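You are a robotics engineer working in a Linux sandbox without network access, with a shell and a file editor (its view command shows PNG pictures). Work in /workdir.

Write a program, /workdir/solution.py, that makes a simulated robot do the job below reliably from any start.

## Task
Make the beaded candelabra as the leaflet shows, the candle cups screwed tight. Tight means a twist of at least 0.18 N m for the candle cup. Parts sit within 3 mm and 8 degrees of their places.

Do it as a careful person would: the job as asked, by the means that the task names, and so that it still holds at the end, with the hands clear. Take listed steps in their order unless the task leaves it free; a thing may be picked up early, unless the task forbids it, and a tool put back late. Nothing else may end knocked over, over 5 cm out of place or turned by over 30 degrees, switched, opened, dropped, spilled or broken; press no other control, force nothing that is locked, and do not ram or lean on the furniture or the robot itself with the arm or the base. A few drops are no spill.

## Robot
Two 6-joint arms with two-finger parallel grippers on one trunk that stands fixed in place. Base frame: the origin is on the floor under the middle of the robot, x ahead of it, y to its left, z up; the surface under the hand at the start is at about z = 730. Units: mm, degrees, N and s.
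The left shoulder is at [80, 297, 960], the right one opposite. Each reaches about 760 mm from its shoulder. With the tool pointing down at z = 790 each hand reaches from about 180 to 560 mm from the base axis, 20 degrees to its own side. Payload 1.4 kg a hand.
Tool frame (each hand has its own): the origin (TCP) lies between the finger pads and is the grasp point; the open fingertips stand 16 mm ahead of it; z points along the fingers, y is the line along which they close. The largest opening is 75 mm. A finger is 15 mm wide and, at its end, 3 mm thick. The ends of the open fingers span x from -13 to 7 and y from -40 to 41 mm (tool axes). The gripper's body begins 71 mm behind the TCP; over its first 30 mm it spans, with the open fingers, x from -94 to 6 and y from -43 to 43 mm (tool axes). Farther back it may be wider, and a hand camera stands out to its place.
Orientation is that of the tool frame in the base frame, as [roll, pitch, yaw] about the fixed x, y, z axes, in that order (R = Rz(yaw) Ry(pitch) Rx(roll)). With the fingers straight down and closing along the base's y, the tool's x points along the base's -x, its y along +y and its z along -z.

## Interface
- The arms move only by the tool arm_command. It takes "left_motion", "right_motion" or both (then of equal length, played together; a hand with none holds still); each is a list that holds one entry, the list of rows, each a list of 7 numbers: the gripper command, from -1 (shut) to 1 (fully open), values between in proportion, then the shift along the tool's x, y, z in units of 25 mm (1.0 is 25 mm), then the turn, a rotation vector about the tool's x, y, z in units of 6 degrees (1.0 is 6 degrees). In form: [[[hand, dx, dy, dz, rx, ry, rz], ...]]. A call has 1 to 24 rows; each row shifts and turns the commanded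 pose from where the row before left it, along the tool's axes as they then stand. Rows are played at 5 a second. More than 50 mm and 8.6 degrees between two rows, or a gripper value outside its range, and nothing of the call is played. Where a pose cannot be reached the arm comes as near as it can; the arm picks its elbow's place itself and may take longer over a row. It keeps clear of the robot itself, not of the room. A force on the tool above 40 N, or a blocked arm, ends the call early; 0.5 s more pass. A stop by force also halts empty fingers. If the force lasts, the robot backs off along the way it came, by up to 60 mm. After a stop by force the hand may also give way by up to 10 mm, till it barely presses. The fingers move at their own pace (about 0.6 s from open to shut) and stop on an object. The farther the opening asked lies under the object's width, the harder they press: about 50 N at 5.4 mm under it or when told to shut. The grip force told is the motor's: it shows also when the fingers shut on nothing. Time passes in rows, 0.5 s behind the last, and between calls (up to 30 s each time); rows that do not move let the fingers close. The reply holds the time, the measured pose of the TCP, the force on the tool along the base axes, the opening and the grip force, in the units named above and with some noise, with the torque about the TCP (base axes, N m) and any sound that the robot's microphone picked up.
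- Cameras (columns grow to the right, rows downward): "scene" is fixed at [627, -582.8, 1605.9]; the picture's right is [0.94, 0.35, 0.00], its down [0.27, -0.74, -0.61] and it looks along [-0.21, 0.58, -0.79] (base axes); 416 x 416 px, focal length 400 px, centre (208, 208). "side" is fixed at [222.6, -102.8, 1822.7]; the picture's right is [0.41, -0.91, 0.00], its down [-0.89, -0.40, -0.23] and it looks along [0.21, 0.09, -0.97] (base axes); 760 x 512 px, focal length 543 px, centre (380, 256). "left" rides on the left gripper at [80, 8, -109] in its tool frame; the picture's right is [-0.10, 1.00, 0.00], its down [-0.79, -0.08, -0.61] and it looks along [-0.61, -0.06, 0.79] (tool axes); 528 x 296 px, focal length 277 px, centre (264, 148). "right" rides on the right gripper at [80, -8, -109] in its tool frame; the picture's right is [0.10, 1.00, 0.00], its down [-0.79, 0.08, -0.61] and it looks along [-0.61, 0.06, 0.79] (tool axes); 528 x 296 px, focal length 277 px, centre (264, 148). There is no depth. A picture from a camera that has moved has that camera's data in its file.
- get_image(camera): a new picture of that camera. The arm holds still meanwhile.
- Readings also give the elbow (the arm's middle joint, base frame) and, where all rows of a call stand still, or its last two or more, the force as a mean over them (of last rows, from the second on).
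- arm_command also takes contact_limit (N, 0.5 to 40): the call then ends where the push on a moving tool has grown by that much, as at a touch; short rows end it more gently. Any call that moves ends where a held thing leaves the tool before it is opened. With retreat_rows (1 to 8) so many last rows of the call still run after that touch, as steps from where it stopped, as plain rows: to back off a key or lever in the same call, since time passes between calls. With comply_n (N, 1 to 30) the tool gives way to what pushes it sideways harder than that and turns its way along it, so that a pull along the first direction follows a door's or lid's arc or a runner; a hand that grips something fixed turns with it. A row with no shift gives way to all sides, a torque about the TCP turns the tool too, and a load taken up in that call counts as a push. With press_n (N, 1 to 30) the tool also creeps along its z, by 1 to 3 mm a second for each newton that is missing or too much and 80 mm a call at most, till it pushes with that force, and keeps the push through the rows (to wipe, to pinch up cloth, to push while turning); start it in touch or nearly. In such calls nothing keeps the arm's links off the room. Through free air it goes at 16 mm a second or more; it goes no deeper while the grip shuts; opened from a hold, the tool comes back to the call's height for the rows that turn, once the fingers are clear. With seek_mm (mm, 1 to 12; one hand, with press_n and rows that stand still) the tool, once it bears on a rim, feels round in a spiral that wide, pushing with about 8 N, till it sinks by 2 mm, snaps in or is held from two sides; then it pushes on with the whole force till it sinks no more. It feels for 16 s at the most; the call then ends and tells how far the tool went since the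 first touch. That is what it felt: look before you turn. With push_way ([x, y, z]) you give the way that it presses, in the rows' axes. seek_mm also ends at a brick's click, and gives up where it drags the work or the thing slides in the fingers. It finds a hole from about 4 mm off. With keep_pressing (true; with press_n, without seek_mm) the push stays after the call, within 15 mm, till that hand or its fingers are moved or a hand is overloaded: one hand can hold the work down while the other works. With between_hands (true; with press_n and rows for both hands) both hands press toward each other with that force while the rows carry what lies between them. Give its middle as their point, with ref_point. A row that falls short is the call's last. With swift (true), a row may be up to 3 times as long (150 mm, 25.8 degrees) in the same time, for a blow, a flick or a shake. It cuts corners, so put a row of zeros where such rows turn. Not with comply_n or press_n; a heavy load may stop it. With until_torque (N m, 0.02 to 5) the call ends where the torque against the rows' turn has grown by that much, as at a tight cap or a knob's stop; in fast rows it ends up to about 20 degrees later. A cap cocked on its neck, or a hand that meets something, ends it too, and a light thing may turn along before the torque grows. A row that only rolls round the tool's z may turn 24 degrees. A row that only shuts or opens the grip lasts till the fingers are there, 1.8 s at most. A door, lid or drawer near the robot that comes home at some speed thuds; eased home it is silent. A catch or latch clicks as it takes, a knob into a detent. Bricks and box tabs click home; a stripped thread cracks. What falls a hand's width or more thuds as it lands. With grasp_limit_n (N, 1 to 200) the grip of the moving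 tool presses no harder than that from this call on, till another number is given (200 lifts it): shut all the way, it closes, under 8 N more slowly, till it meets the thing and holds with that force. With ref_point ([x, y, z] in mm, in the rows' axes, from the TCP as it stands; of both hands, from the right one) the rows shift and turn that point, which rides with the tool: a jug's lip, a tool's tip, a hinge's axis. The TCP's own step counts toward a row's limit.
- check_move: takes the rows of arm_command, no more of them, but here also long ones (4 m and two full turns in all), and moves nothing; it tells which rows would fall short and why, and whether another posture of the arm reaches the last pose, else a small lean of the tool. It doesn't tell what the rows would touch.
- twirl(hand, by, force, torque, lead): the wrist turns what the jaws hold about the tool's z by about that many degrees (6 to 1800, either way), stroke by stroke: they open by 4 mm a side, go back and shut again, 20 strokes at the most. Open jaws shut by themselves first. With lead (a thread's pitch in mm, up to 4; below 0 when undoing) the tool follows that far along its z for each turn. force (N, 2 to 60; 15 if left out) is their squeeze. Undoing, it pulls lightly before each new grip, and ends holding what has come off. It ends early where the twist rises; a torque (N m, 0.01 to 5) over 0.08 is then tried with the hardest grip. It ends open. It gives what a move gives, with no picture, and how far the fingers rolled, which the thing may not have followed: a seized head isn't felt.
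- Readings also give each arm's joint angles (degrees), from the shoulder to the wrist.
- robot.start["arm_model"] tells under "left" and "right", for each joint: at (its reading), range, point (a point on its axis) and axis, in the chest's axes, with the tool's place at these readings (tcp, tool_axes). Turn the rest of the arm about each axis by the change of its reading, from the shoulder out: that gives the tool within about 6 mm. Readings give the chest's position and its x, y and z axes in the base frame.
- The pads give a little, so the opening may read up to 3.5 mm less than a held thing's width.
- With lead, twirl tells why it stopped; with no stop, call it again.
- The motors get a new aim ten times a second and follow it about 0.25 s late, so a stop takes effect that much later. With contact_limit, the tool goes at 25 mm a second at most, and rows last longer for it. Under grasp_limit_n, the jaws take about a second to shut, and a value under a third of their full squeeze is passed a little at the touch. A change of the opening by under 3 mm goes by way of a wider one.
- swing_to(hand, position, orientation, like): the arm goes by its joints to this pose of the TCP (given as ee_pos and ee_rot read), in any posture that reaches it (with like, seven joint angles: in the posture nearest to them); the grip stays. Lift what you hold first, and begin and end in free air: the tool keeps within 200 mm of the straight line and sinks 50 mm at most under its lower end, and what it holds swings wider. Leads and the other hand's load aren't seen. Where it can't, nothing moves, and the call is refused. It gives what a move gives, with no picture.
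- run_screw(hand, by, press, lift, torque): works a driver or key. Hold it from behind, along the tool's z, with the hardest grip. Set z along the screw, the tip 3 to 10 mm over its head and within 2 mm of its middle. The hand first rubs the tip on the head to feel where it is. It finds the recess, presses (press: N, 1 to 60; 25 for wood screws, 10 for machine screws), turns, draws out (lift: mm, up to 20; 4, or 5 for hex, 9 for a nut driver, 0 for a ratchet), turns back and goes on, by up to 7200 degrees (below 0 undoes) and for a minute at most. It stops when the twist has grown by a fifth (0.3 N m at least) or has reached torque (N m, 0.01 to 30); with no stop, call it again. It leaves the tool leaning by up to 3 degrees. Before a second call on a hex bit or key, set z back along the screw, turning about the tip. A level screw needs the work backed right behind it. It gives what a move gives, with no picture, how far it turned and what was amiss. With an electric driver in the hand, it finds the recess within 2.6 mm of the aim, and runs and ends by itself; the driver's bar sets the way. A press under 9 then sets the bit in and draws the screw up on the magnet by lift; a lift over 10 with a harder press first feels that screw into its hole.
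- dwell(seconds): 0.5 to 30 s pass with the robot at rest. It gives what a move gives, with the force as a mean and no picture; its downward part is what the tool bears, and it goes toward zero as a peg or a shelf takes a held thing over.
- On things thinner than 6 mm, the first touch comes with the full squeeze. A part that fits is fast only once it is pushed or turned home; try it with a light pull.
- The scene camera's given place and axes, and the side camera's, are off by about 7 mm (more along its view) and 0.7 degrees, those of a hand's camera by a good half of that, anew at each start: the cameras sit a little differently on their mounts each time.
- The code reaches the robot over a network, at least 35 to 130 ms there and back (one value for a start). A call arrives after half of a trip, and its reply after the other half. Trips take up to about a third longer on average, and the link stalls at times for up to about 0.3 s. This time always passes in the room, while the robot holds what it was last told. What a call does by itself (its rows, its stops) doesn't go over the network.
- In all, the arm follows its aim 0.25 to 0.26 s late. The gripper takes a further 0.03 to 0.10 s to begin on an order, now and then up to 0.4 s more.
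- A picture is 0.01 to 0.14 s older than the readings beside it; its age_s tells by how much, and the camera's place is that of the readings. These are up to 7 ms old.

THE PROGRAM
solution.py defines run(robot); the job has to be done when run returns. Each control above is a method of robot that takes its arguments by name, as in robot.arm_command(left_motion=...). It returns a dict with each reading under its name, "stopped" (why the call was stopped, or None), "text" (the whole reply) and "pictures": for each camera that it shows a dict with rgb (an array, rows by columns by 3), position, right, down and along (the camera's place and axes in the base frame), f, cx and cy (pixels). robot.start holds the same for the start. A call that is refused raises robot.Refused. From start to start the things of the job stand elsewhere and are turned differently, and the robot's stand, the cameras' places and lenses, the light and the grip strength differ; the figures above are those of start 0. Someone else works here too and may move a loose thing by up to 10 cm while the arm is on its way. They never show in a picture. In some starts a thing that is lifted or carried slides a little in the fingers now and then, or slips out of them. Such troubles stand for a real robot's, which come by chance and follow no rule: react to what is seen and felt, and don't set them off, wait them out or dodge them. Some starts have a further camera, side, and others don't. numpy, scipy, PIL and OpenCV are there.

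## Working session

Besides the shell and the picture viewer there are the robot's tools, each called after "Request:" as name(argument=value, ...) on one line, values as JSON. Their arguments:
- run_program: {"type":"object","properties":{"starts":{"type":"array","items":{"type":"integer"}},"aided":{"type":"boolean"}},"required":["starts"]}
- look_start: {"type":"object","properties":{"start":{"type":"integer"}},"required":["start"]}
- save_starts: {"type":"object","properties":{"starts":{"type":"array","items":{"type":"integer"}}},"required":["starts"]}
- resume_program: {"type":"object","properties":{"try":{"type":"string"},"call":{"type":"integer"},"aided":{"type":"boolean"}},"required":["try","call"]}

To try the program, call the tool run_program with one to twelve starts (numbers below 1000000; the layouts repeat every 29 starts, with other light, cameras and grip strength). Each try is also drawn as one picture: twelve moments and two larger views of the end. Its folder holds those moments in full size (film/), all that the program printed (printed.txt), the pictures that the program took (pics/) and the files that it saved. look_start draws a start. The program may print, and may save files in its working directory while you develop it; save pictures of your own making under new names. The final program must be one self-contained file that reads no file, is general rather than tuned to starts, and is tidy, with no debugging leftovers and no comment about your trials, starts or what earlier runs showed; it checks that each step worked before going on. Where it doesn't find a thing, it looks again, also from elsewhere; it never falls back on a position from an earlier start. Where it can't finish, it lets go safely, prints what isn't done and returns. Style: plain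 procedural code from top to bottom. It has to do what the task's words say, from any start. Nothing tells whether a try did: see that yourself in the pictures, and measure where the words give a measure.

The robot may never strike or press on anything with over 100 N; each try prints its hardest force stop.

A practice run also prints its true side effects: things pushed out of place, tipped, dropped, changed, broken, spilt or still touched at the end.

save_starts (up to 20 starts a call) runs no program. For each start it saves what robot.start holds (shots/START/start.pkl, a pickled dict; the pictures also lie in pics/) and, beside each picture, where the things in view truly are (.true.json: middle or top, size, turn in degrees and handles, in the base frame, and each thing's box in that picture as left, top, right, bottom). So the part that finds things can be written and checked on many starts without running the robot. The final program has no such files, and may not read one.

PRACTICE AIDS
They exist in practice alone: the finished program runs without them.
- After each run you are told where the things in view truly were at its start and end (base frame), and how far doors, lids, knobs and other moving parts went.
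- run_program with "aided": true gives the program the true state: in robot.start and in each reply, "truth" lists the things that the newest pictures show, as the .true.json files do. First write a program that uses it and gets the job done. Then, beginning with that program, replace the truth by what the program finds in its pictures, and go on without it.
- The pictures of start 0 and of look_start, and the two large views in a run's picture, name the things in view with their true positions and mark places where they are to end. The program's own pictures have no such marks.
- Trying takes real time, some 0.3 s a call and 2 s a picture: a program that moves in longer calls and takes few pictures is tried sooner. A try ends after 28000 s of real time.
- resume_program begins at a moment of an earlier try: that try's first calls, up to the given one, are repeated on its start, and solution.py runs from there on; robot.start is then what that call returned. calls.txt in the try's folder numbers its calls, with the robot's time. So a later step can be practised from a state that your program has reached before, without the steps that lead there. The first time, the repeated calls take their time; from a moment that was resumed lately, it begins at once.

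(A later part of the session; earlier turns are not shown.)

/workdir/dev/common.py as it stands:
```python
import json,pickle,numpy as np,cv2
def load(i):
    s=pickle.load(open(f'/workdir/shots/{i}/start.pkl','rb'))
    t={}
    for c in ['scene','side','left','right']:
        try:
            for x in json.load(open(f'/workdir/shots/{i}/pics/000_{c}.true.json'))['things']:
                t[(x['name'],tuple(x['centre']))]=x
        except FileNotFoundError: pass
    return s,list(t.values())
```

View /workdir/pics/a.png

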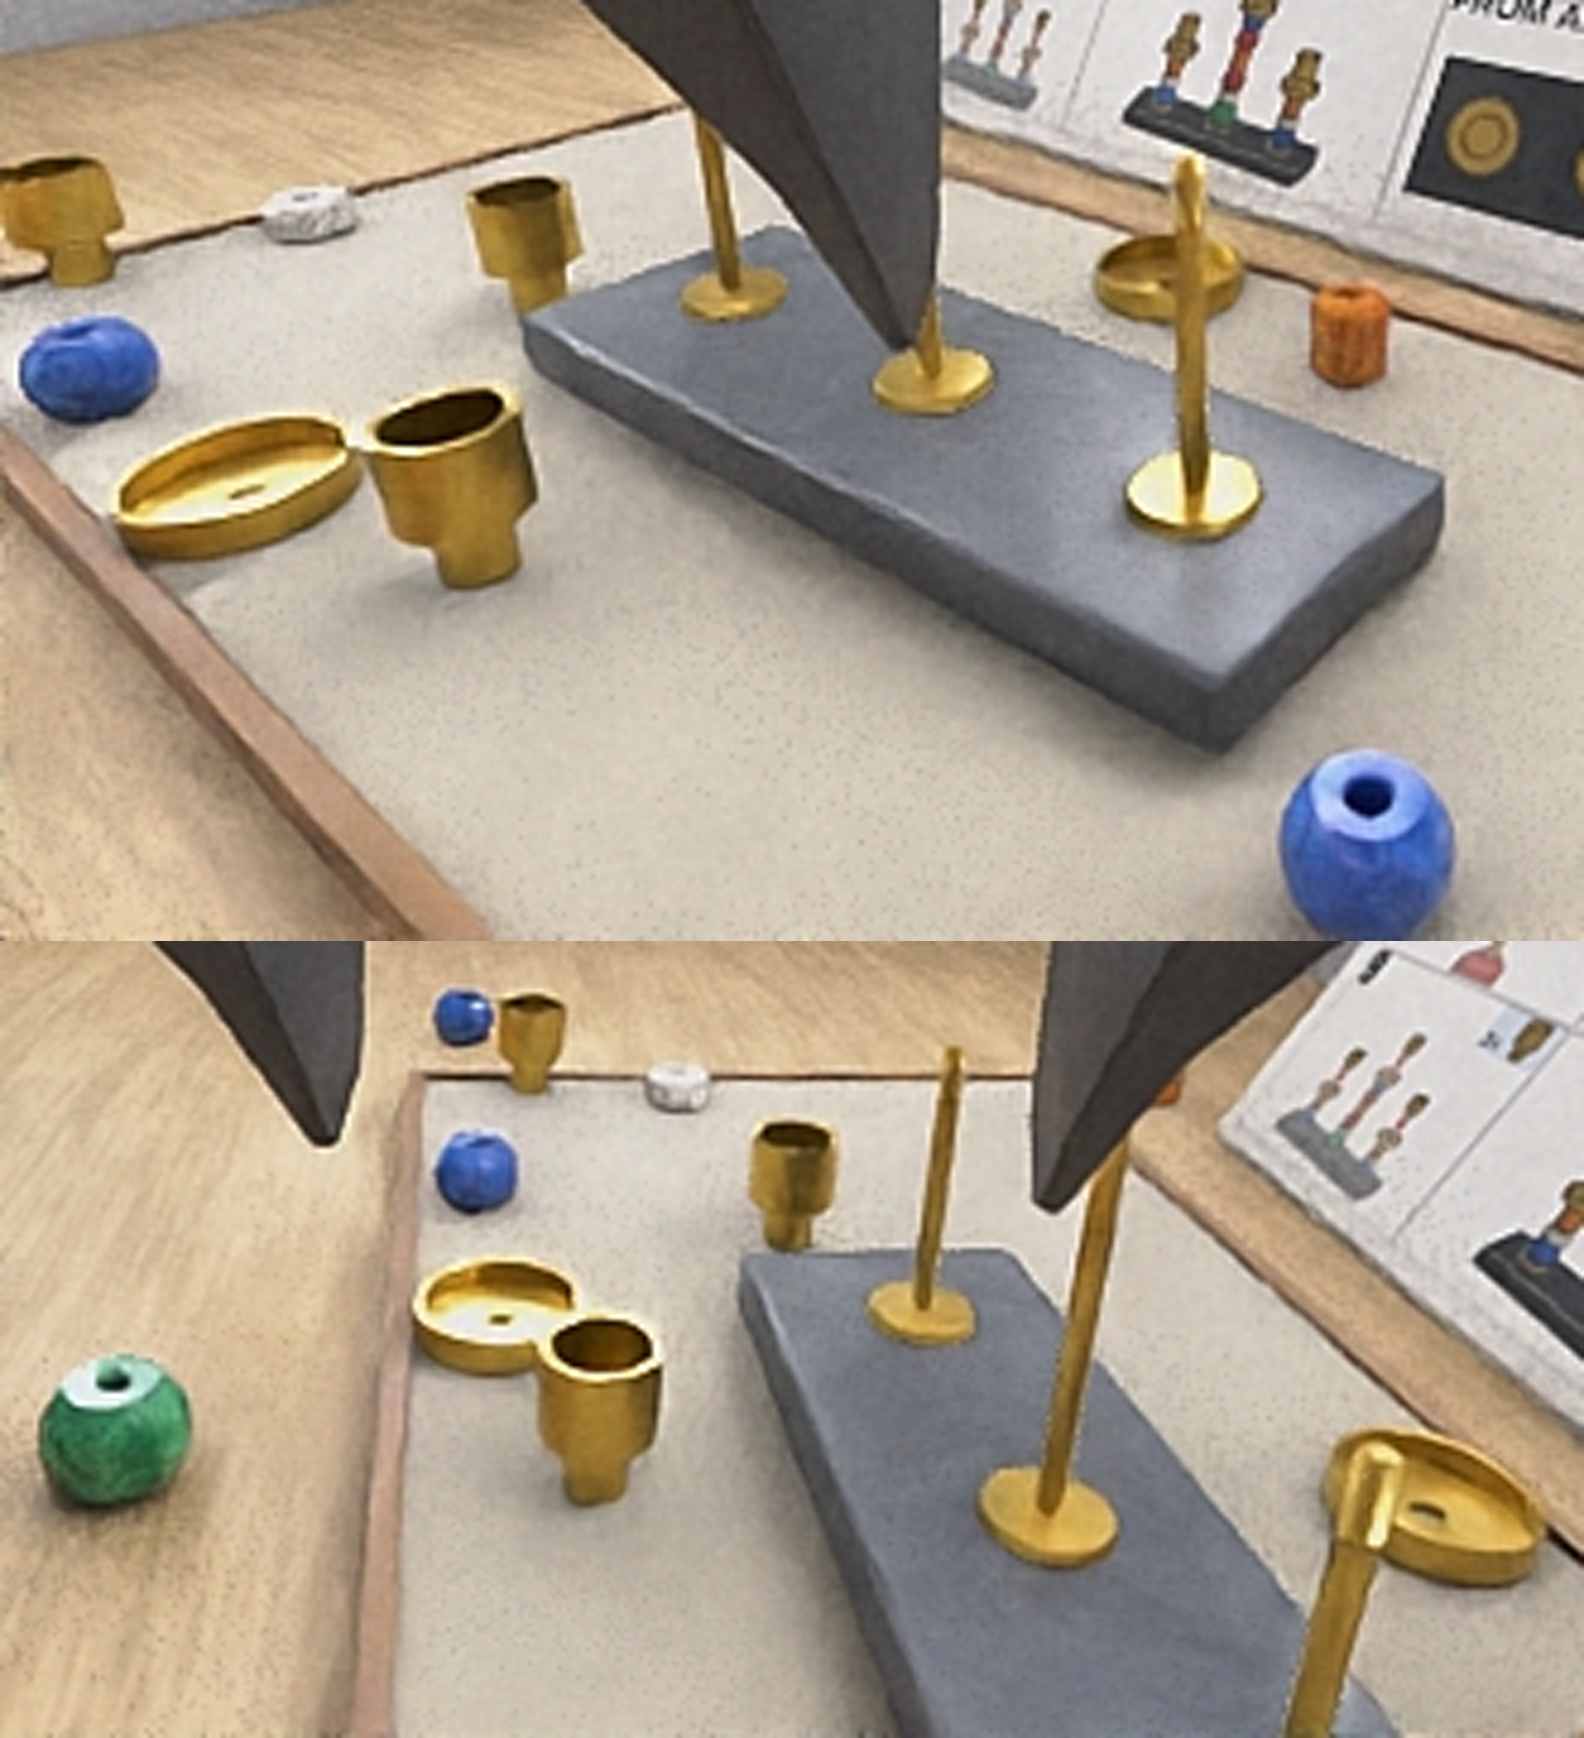

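View /workdir/runs/004_start0/film.png

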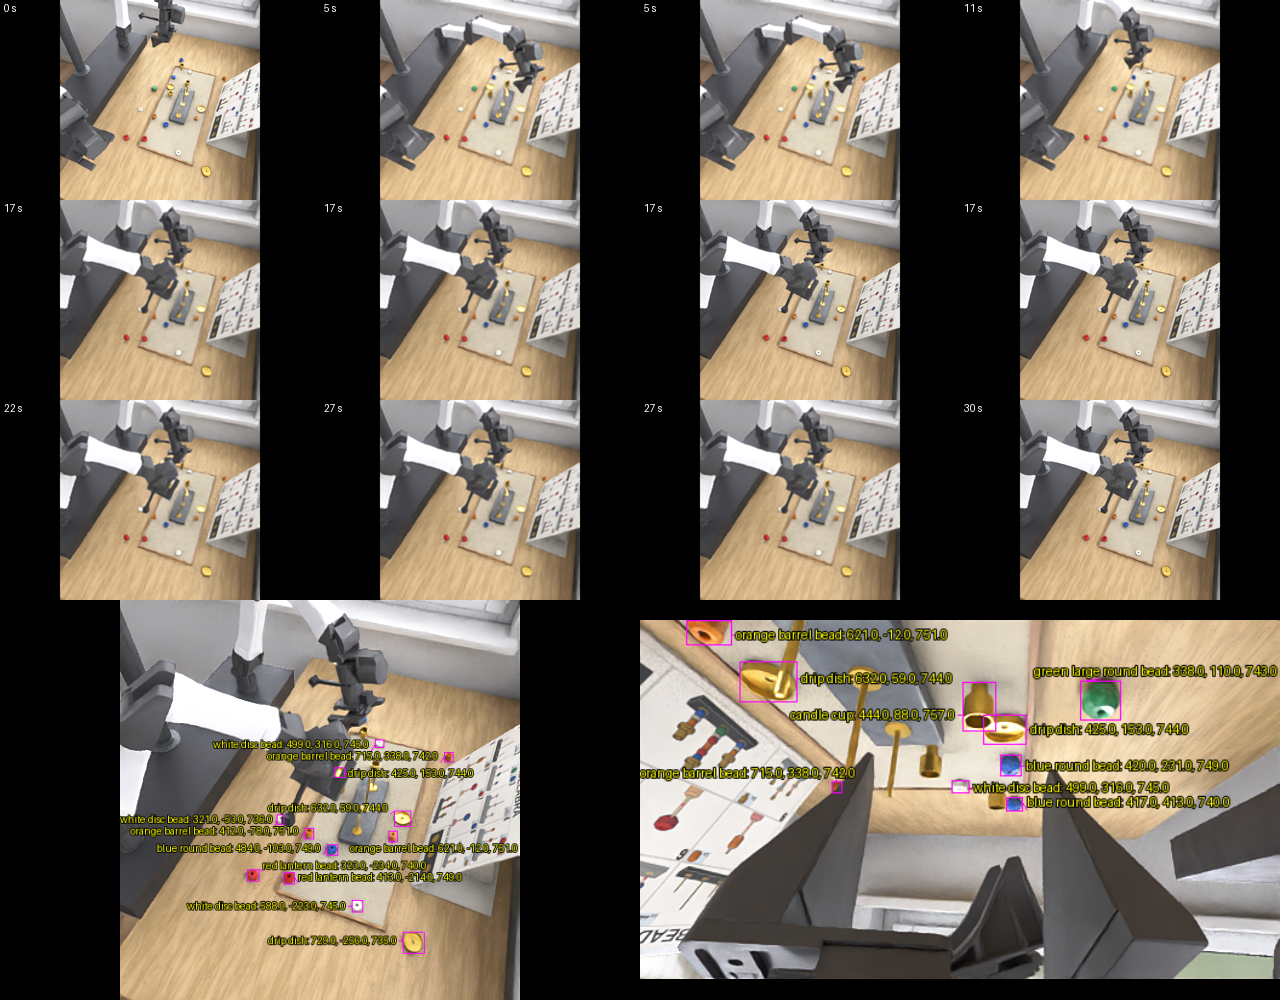

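```bash
cd /workdir; cat > dev/pnp0.py <<'E'
import sys;sys.path.insert(0,'dev')
from common import *
from scipy.spatial.transform import Rotation as Rot
from scipy.optimize import least_squares
np.set_printoptions(precision=1,suppress=True,linewidth=200)
for i in range(40):
    s,_=load(i)
    for c in ['left','right','scene','side'][:int(sys.argv[1])]:
        p=s['pictures'][c];H,W=p['rgb'].shape[:2]
        t=[x for x in json.load(open(f'shots/{i}/pics/000_{c}.true.json'))['things'] if 'box' in x and x['box'][0]>0 and x['box'][1]>0 and x['box'][2]<W and x['box'][3]<H]
        if len(t)<6: continue
        P=np.array([x['centre'] for x in t]);B=np.array([x['box'] for x in t],float);U=(B[:,:2]+B[:,2:])/2
        R0=np.array([p['right'],p['down'],p['along']]).T
        def f(x):
            R=Rot.from_rotvec(x[:3],degrees=True).as_matrix()@R0
            q=(P-p['position']-x[3:6])@R
            return np.r_[(q[:,:2]/q[:,2:]*p['f']+[p['cx'],p['cy']]-U).ravel(),x[:3]/10,x[3:]/30]
        r=least_squares(f,np.zeros(6),loss='soft_l1',f_scale=0.7)
        print(i,c,len(t),p['f'],r.x[:3],r.x[3:],np.median(abs(r.fun[:-6])).round(2))
E
python3 dev/pnp0.py 2; python3 dev/pnp0.py 4 | grep -E 'scene|side' | head -20
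```

```text
0 left 12 277.0 [-1.8  0.8 -0.9] [ 0.3  5.  -2.4] 0.21
1 left 14 277.0 [ 0.5  0.9 -5. ] [-0.8  7.6  7.8] 0.15
1 right 13 277.0 [-1.3 -0.7 -3.3] [-0.9  5.3 -3.6] 0.25
2 right 11 277.0 [-0.3  1.4  0.7] [ 3.7 -1.8  1.7] 0.24
3 left 12 277.0 [ 1.8  0.5 -2.2] [-1.9  4.4  1.9] 0.34
4 left 11 277.0 [ 2.  -0.2  0.5] [ 2.8  2.8 -1.3] 0.28
4 right 14 277.0 [-2.2 -3.4  2.3] [-3.7  3.9 -6.2] 0.17
5 left 13 277.0 [ 0.2 -1.8 -0.8] [-4.6 -6.2 -2.3] 0.16
5 right 8 277.0 [-1.7 -4.6  2.8] [-17.8  -7.7  -3.5] 0.23
6 right 9 277.0 [-2.9  1.8  0.8] [10.5 -4.8 -5.1] 0.1
7 right 12 277.0 [ 0.6 -2.5 -0.9] [-5.9  5.1 -4. ] 0.25
8 left 11 277.0 [-0.9 -1.1 -0.7] [-4.6 -1.7 -4. ] 0.15
8 right 14 277.0 [-2.7 -0.2  3.7] [ 6.7 -2.6 -8.7] 0.25
9 left 12 277.0 [ 0.7  1.6 -1.2] [4.8 1.3 8.9] 0.19
9 right 11 277.0 [-4.9  4.9  1.3] [19.6 -6.1  4.4] 0.18
10 left 12 277.0 [-3.1 -3.9  3. ] [-13.9  -5.2   4. ] 0.27
10 right 13 277.0 [ 0.5 -1.4  0. ] [-2.4 -3.7 -2.9] 0.22
11 left 14 277.0 [ 0.2 -2.   1.4] [-1.8 -7.2 -2.5] 0.29
11 right 12 277.0 [ 0.8 -1.5  1.2] [-0.5  2.5 -1.8] 0.22
12 left 11 277.0 [ 1.9 -4.2 -2.2] [-11.4   4.4  -1.7] 0.24
12 right 8 277.0 [-0.5 -0.7  4.2] [-2.4 -6.4 -1.1] 0.36
13 left 14 277.0 [-0.3 -1.3  4.6] [-4.4 -6.  -1.2] 0.15
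13 right 10 277.0 [-5.7 -0.8  1.4] [ 6.1  0.5 -9.1] 0.3
14 right 8 277.0 [2.5 1.  1.8] [ 3.5 -1.9 -3.3] 0.22
15 left 6 277.0 [0.2 1.9 0.6] [ 4.7  1.7 -2.5] 0.17
15 right 6 277.0 [ 1.   3.6 -0.7] [ 7.6  6.4 -0.1] 0.05
16 left 7 277.0 [-3.5  0.5  1. ] [ 4.8 -4.4 -3.8] 0.17
16 right 6 277.0 [ 3.4 -2.8 -3.4] [-1.1 -2.4 -4.2] 0.34
17 left 14 277.0 [-0.1 -2.5  0.2] [-6.9 -3.9 -2.1] 0.14
17 right 10 277.0 [-1.   1.   2.5] [ 8.2 -4.   3.1] 0.36
18 left 12 277.0 [-0.4 -1.4 -1.4] [ 2.4  2.1 -8.1] 0.22
19 left 13 277.0 [-0.6  0.6 -2.1] [-2.2  3.4 -0. ] 0.2
19 right 6 277.0 [3.1 2.5 1. ] [-0.4  0.5 12.9] 0.11
20 left 6 277.0 [-2.   1.8  2.2] [ 4.7 -6.9  6.3] 0.17
20 right 11 277.0 [-0.4 -0.6 -1.7] [-0.2  2.9  3.3] 0.16
21 left 13 277.0 [-2.8 -1.4  1.3] [-0.9 -7.3 -2.6] 0.2
22 left 12 277.0 [-1.  -1.4 -4.2] [-12.5   5.1  -2.5] 0.28
22 right 7 277.0 [-1.2  1.3 -1.3] [ 1.4  5.4 -0.5] 0.48
23 left 11 277.0 [ 1.5 -0.1 -0.3] [ 2.  -1.8  0. ] 0.3
23 right 12 277.0 [-0.8 -0.1  0.5] [ 7.  -2.  -0.6] 0.09
24 left 11 277.0 [-0.4 -0.8  2.1] [ 6.7 -0.2 -1.8] 0.24
24 right 12 277.0 [-1.   2.3 -2.1] [ 6.1 -0.9 -0.3] 0.13
25 left 11 277.0 [1.2 0.5 2.8] [-0.2 -9.2  3.3] 0.16
25 right 7 277.0 [-1.  -1.   0.4] [  1.6   2.5 -15.1] 0.25
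26 left 8 277.0 [ 2.1 -4.1  2.3] [-5.3  6.4 -7.2] 0.18
26 right 11 277.0 [-1.5  2.6 -1.7] [ 9.1 -2.5  7.4] 0.22
27 right 11 277.0 [ 0.9 -1.7  1.2] [ -2.1  -4.5 -11.4] 0.25
28 left 6 277.0 [-1.6  3.2  3.1] [ 3.4 -5.   1.8] 0.29
28 right 6 277.0 [-3.2 -0.7 -0.1] [ -3.7   1.3 -12.7] 0.45
29 left 12 277.0 [-1.9  0.9 -1.2] [ 3.   8.4 -4.2] 0.18
29 right 6 277.0 [ 0.4 -5.1 -5.3] [-11.9   2.7  -4.9] 0.16
30 left 13 277.0 [ 1.1  1.1 -4.9] [ 3.6 12.2 -2.4] 0.23
31 left 13 277.0 [-0.7 -2.3 -0.8] [ 0.9 -2.2 -8.1] 0.17
31 right 12 277.0 [-1.1  1.   0.4] [ 5.4 -1.1  1.6] 0.17
32 left 11 277.0 [ 1.   1.2 -2.3] [1.4 9.8 1.7] 0.12
32 right 6 277.0 [ 0.3 -2.5 -2.6] [ -2.6  12.7 -23.7] 0.34
33 left 14 277.0 [ 2.2  0.1 -0.6] [  5.    0.7 -11. ] 0.18
33 right 12 277.0 [-3.1 -2.6  2.2] [-6.6  1.6 -7.2] 0.17
34 left 11 277.0 [ 0.7 -2.3 -0.5] [-6.8 -1.  -4.7] 0.15
34 right 12 277.0 [ 1.6 -5.   2.8] [ -7.1  -4.5 -17.6] 0.31
35 left 6 277.0 [ 0.7 -3.8  4.1] [-6.9  2.  -2.4] 0.23
35 right 11 277.0 [-2.3  1.9  0.9] [ 5.6 -8.   2.4] 0.13
36 right 13 277.0 [ 0.6 -2.1 -0.9] [-2.  -2.1 -4. ] 0.19
37 left 11 277.0 [-0.8 -1.3 -1.1] [-4.7 -0.9 -2.3] 0.24
37 right 8 277.0 [0.3 1.4 3.4] [ 1.5  0.5 -0.1] 0.11
38 left 15 277.0 [ 1.5  1.8 -1. ] [ 7.1  2.2 -4. ] 0.24
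38 right 12 277.0 [-5.   4.8  1.9] [19.2 -5.5  0.5] 0.16
39 left 11 277.0 [-2.9 -3.9  2.7] [-10.6  -6.7  -5.3] 0.25
39 right 12 277.0 [ 0.5 -1.9  0.3] [-6.2 -1.1  5.6] 0.21
0 scene 16 399.9 [-0.3 -0.3 -0.2] [-3.1  2.3  0. ] 0.17
0 side 15 543.3 [ 0.1  0.5 -0.1] [ 0.5 -4.1  1. ] 0.1
1 scene 16 395.3 [0.5 0.3 0.8] [ 3.7 -1.1  6.3] 0.17
1 side 15 703.4 [0.1 0.5 0.3] [ 5.6 -0.2  5.4] 0.22
2 scene 15 543.3 [0.2 0.5 0.3] [-6.9 -8.  -2.7] 0.09
2 side 16 643.7 [-0.4  0.5  0.5] [ 1.3  0.5 -2.4] 0.16
3 scene 16 499.8 [ 0.3 -0.2  0.4] [  0.1   1.6 -11.2] 0.13
3 side 14 703.4 [ 0.4 -0.2  0.9] [-2.1 -7.7  5.7] 0.37
4 scene 16 445.4 [0.4 0.5 0.5] [8.2 7.2 4.7] 0.14
4 side 15 610.1 [-0.2  0.7  0.1] [15.2 -0.2  7.9] 0.26
5 scene 16 447.5 [ 0.  -0.5 -0.2] [ -4.4 -10.5  -2.3] 0.2
5 side 14 703.4 [ 0.3  0.1 -0.1] [5.1 1.7 2.1] 0.14
6 scene 16 400.1 [0.  0.7 0.5] [ 0.8  0.  -5.1] 0.15
6 side 15 636.9 [-0.5  0.2  0.1] [ 1.8 -0.5  3.1] 0.18
7 scene 16 571.5 [0.1 0.  0.3] [-3.9  6.4 -7.4] 0.11
7 side 16 563.5 [ 0.2 -0.3 -0.2] [-2.1  2.8 11.3] 0.17
8 scene 16 550.2 [-0.8  0.6 -0.5] [ 2.1 -4.7 -5.8] 0.18
8 side 15 703.4 [-0.2  0.5 -0.5] [ 6.  11.3 -2.4] 0.23
9 scene 16 420.8 [ 0.2 -0.5 -0.2] [-4.1  5.1  1.9] 0.13
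9 side 16 509.4 [0.1 0.1 0. ] [ 0.1  1.1 -2.5] 0.15
```

```bash
cd /workdir; python3 -c "
import cv2,numpy as np
ims=[cv2.resize(cv2.imread(f'shots/{i}/pics/000_{c}.png')[::-1,::-1],None,fx=0.62,fy=0.62,interpolation=cv2.INTER_AREA) for i,c in [(i,('left','right')[i%2]) for i in range(40)]]
cv2.imwrite('pics/a.png',np.vstack([np.hstack(ims[i*5:i*5+5]) for i in range(8)]))
"
```

```text
(no output)
```

View /workdir/pics/a.png

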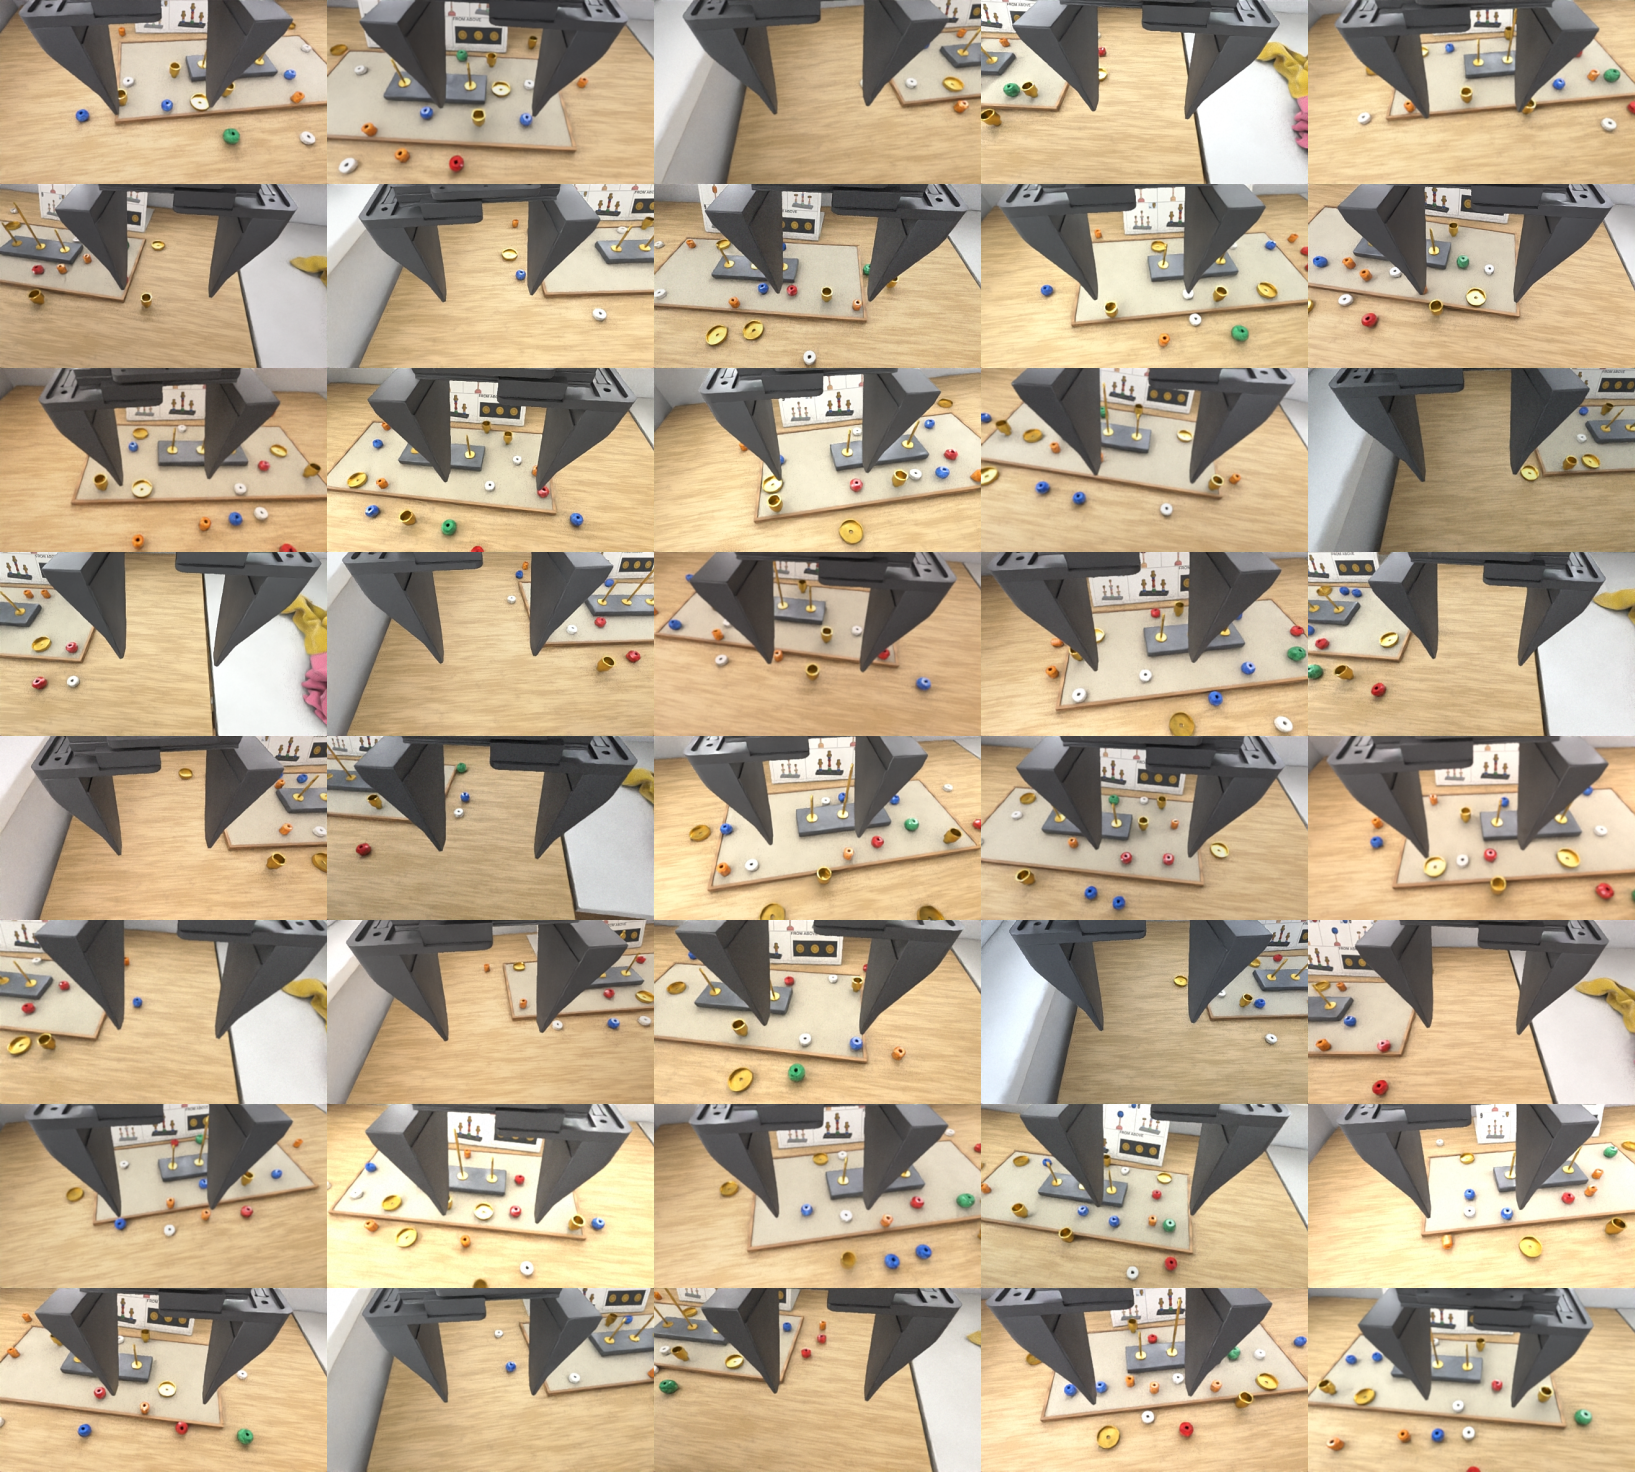

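```bash
cd /workdir; cat > dev/reach.py <<'E'
import numpy as np
from scipy.spatial.transform import Rotation as Rot
def rz(a): c,s=np.cos(a),np.sin(a);return np.array([[c,-s,0],[s,c,0],[0,0,1]])
def ry(a): c,s=np.cos(a),np.sin(a);return np.array([[c,0,s],[0,1,0],[-s,0,c]])
def ori(h,t): return rz(np.radians(h))@ry(-np.radians(t))@np.diag([-1.,1,-1])
def ik(p,R):
    # p relative to (j1 axis, shoulder height)
    w=p-R@np.array([44.,0,166.3])
    a1=np.arctan2(w[1],w[0]);r=np.hypot(w[0],w[1])
    M=rz(-a1)@R
    z=M[:,2];a5=np.arcsin(z[1]);pit=np.arctan2(-z[2],z[0])
    N=(ry(pit)@rz(a5)).T@M
    a6=np.arctan2(N[1,0],-N[2,0])
    u=r-20-74*np.cos(pit);v=w[2]+74*np.sin(pit)
    L1,L2=264,np.hypot(245,60);d=np.hypot(u,v)
    c=(d*d-L1*L1-L2*L2)/(2*L1*L2)
    if abs(c)>1: return None
    e=np.arccos(c);a2=np.arctan2(u,v)-np.arctan2(L2*np.sin(e),L1+L2*np.cos(e))
    a3=e+np.arctan2(60,245)
    a4=pit-(a2+a3-np.pi/2)
    return np.degrees([a1,a2,a3,a4,a5,a6]),d
def ok(p,R):
    s=ik(p,R)
    if s is None: return False
    q,d=s
    return d<510 and abs(q[3])<86 and abs(q[4])<85 and abs(q[5])<115 and q[1]<116
if __name__=='__main__':
    print(ik(np.array([297.2-60,260.3-300,2]),ori(0,0)))
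    print(ik(np.array([437.8-60,-40.6+300,878.7-960]),ori(80.1,29.5)))
    for z in (745,850,910):
        print('z',z,'rows tilt, cols heading offset')
        print('   ',[h for h in range(0,121,15)])
        for t in (-30,-15,0,10,20,25,30,35,40,45,50,55,60,70):
            print(t,[max([r for r in range(200,850,3) if ok(np.array([r,0,z-960.]),ori(h,t))],default=0) for h in range(0,121,15)])
E
python3 dev/reach.py
```

```text
(array([ -8.03594574,   2.74816084, 105.87861463,  71.37322453,
         0.        ,  -8.03594574]), np.float64(358.3284466002394))
(array([ 30.30762064,  32.23886778,  87.3228417 ,  40.3740819 ,
        22.09039169, -45.83691581]), np.float64(413.5318607559647))
z 745 rows tilt, cols heading offset
    [0, 15, 30, 45, 60, 75, 90, 105, 120]
-30 [353, 359, 374, 398, 431, 464, 503, 548, 593]
-15 [425, 428, 434, 449, 467, 491, 518, 545, 572]
0 [485, 485, 488, 497, 503, 515, 527, 539, 455]
10 [527, 527, 527, 527, 527, 527, 527, 527, 0]
20 [569, 566, 563, 557, 548, 539, 527, 515, 0]
25 [590, 587, 581, 572, 557, 542, 524, 509, 0]
30 [611, 608, 599, 587, 566, 545, 521, 500, 0]
35 [629, 626, 617, 599, 575, 548, 518, 0, 0]
40 [650, 644, 632, 614, 584, 551, 515, 0, 0]
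45 [668, 662, 650, 626, 593, 551, 509, 0, 0]
50 [683, 680, 662, 638, 602, 554, 503, 0, 0]
55 [698, 692, 677, 650, 608, 554, 494, 0, 0]
60 [710, 707, 689, 659, 614, 551, 0, 0, 0]
70 [731, 725, 707, 677, 629, 545, 0, 0, 0]
z 850 rows tilt, cols heading offset
    [0, 15, 30, 45, 60, 75, 90, 105, 120]
-30 [305, 311, 326, 353, 395, 446, 497, 542, 584]
-15 [392, 395, 407, 425, 449, 479, 506, 533, 560]
0 [467, 470, 473, 479, 488, 497, 509, 521, 455]
10 [509, 509, 509, 509, 509, 509, 509, 512, 0]
20 [551, 551, 548, 539, 530, 521, 509, 494, 0]
25 [575, 572, 566, 554, 542, 524, 509, 482, 0]
30 [596, 593, 584, 569, 551, 530, 506, 470, 0]
35 [617, 614, 602, 587, 560, 533, 503, 0, 0]
40 [638, 635, 623, 602, 572, 536, 497, 0, 0]
45 [659, 653, 641, 614, 581, 539, 491, 0, 0]
50 [677, 674, 656, 629, 590, 542, 479, 0, 0]
55 [695, 689, 674, 644, 599, 542, 461, 0, 0]
60 [713, 707, 689, 656, 611, 545, 0, 0, 0]
70 [740, 734, 713, 683, 632, 542, 0, 0, 0]
z 910 rows tilt, cols heading offset
    [0, 15, 30, 45, 60, 75, 90, 105, 120]
-30 [239, 245, 263, 293, 341, 404, 470, 527, 572]
-15 [344, 350, 362, 383, 410, 443, 479, 515, 542]
0 [443, 443, 446, 455, 464, 473, 485, 497, 455]
10 [488, 488, 488, 488, 488, 488, 482, 476, 0]
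20 [533, 530, 527, 518, 509, 500, 479, 452, 0]
25 [554, 554, 545, 536, 521, 506, 476, 437, 0]
30 [578, 575, 566, 551, 533, 509, 473, 419, 0]
35 [599, 596, 584, 566, 542, 512, 467, 0, 0]
40 [623, 617, 605, 584, 554, 518, 458, 0, 0]
45 [644, 638, 623, 599, 563, 521, 446, 0, 0]
50 [665, 659, 644, 614, 575, 524, 428, 0, 0]
55 [686, 680, 662, 632, 587, 527, 0, 0, 0]
60 [704, 698, 677, 647, 596, 530, 0, 0, 0]
70 [734, 728, 707, 674, 623, 530, 0, 0, 0]
```

```bash
cd /workdir; cat > dev/lib0.py <<'E'
import numpy as np, time, pickle, cv2
from scipy.spatial.transform import Rotation as Rot
HANDS=('left','right')
SH={'left':np.array([60.,300,960]),'right':np.array([60.,-300,960])}
def rz(a): c,s=np.cos(np.radians(a)),np.sin(np.radians(a));return np.array([[c,-s,0],[s,c,0],[0,0,1]])
def ry(a): c,s=np.cos(np.radians(a)),np.sin(np.radians(a));return np.array([[c,0,s],[0,1,0],[-s,0,c]])
def rx(a): c,s=np.cos(np.radians(a)),np.sin(np.radians(a));return np.array([[1,0,0],[0,c,-s],[0,s,c]])
def ori(h,t): return rz(h)@ry(-t)@np.diag([-1.,1,-1])
TOOL=np.array([[0,0,1.],[0,1,0],[-1,0,0]])
def fk(h,q):
    R=rz(q[0]);p=SH[h]+R@[20,0,0]
    R=R@ry(q[1]);p=p+R@[0,0,264]
    R=R@ry(q[2]-90);p=p+R@[245,0,60]
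    R=R@ry(q[3]);p=p+R@[74,0,0]
    R=R@rz(q[4])@rx(q[5])@TOOL
    return p+R@[44,0,166.3],R
def ik(h,p,R):
    w=p-SH[h]-R@np.array([44.,0,166.3])
    a1=np.degrees(np.arctan2(w[1],w[0]));r=np.hypot(w[0],w[1])
    M=rz(-a1)@R
    z=M[:,2];a5=np.degrees(np.arcsin(z[1]));pit=np.arctan2(-z[2],z[0])
    N=(ry(np.degrees(pit))@rz(a5)).T@M
    a6=np.degrees(np.arctan2(N[1,0],-N[2,0]))
    u=r-20-74*np.cos(pit);v=w[2]+74*np.sin(pit)
    L1,L2=264,np.hypot(245,60);d=np.hypot(u,v)
    c=(d*d-L1*L1-L2*L2)/(2*L1*L2)
    if abs(c)>1: return None
    e=np.arccos(c);a2=np.arctan2(u,v)-np.arctan2(L2*np.sin(e),L1+L2*np.cos(e))
    a3=e+np.arctan2(60,245)
    a4=pit-(a2+a3-np.pi/2)
    return np.array([a1,*np.degrees([a2,a3,a4]),a5,a6])
def pose(r,h):
    return np.array(r[h+'_ee_pos']), Rot.from_euler('xyz', r[h+'_ee_rot'], degrees=True).as_matrix()
def rows_for(p0,R0,poses,g):
    rows=[]
    for p,R in poses:
        rows.append([float(g),*map(float,R0.T@(p-p0)/25),*map(float,Rot.from_matrix(R0.T@R).as_rotvec(degrees=True)/6)])
        p0,R0=p,R
    return rows
class Bot:
    def __init__(s,robot):
        s.r=robot;s.cmd={h:pose(robot.start,h) for h in HANDS};s.g={h:1 for h in HANDS};s.log=[];s.last=robot.start
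    def go(s,step=40,still=0,**k):
        t=time.time()
        tg={h:k.pop(h) for h in HANDS if h in k}
        qs={h:(ik(h,*s.cmd[h]),ik(h,np.array(tg[h][0],float),tg[h][1])) for h in tg}
        for h in tg:
            if qs[h][1] is None or abs(qs[h][1][3])>87 or abs(qs[h][1][5])>117: print('UNREACHABLE',h,tg[h][0],qs[h][1]);return s.last
        n=1
        while True:
            rows={h:rows_for(*s.cmd[h],[fk(h,a+(b-a)*(i+1)/n) for i in range(n)],s.g[h]) for h,(a,b) in qs.items()}
            if all(np.linalg.norm(x[1:4])*25<=step and np.linalg.norm(x[4:])*6<8 for h in rows for x in rows[h]): break
            n+=1
        for h in rows: rows[h]+=[[float(s.g[h]),0,0,0,0,0,0]]*still
        for i in range(0,n+still,24):
            r=s.r.arm_command(**{h+'_motion':[rows[h][i:i+24]] for h in rows},**k)
        s.last=r
        for h in tg:
            s.cmd[h]=fk(h,qs[h][1]);pp,RR=pose(r,h)
            print('go',h,s.cmd[h][0].round(1),n,'err',(pp-s.cmd[h][0]).round(1),Rot.from_matrix(RR@s.cmd[h][1].T).as_rotvec(degrees=True).round(2),'F',r[h+'_wrist_force'],'w',r[h+'_width'],round(time.time()-t,2),r['stopped'])
            if r['stopped']: s.cmd[h]=(pp,RR);print(r['text'].split('\n')[0])
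        return r
    def pic(s,c,tag=''):
        t=time.time()
        r=s.r.get_image(camera=c);p=r['pictures'][c]
        s.log.append(dict(cam=c,tag=tag,pic=p,read={k:v for k,v in s.last.items() if k not in('pictures','truth','arm_model')},truth=r.get('truth'),cmd=dict(s.cmd)))
        print('pic',c,tag,round(time.time()-t,2))
        return p
    def save(s): pickle.dump(s.log,open('log.pkl','wb'))
def rad(h,az,r,z,dh=0,t=0):
    return SH[h]*[1,1,0]+[r*np.cos(np.radians(az)),r*np.sin(np.radians(az)),z],ori(az+dh,t)
E
cat dev/lib0.py > solution.py; cat >> solution.py <<'E'
def run(robot):
    b=Bot(robot)
    b.pic('scene');b.pic('side')
    V=[(20,330,980,0,-5),(5,450,950,0,10),(-20,450,960,25,15),(-30,330,980,0,-5),(-35,330,940,-35,0),(-15,380,900,20,15),(-35,400,960,-50,10),(0,400,930,-60,15),(10,500,900,-45,30),(-10,560,880,-25,35),(-25,350,880,0,20),(-20,350,860,30,30),(25,400,940,-50,20)]
    for az,r,z,dh,t in V:
        b.go(left=rad('left',az,r,z,dh,t),right=rad('right',-az,r,z,-dh,t),still=1)
        b.pic('left','cal');b.pic('right','cal')
    b.go(left=rad('left',0,350,980,0,10),right=rad('right',-10,350,980,0,10))
    P,R=rad('left',-30,520,940,0,30)
    for d in ([0,0,0],[15,0,0],[-15,0,0],[0,15,0],[0,-15,0],[0,0,15],[0,0,-10]):
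        b.go(left=(P+d,R));b.go(left=(P,R),still=1);b.pic('left','rep')
    for d in ([0,0,0],[1,0,0],[2,0,0],[3,0,0],[2,0,0],[1,0,0],[0,0,0]):
        b.go(left=(P+d,R),still=1);b.pic('left','fine')
    b.go(left=([380,130,1000],ori(0,0)))
    b.go(right=([340,-40,1050],ori(90,45)));b.pic('right','geo')
    b.go(right=([340,-20,1070],ori(90,55)));b.pic('right','geo')
    b.g['left']=-1;b.g['right']=-1
    b.go(left=b.cmd['left'],right=b.cmd['right'],still=4);b.pic('right','geo');b.pic('left','geo')
    b.g['left']=-0.3;b.g['right']=1
    b.go(left=b.cmd['left'],right=b.cmd['right'],still=4);b.pic('left','geo')
    b.g['left']=1
    b.go(left=([380,130,1000],ori(0,0)),right=([340,-100,1070],ori(90,55)))
    b.go(left=([380,170,1000],ori(90,0)));b.pic('right','geo')
    b.go(left=([380,170,1000],ori(-90,0)));b.pic('right','geo')
    b.save()
E
```

```text
(no output)
```

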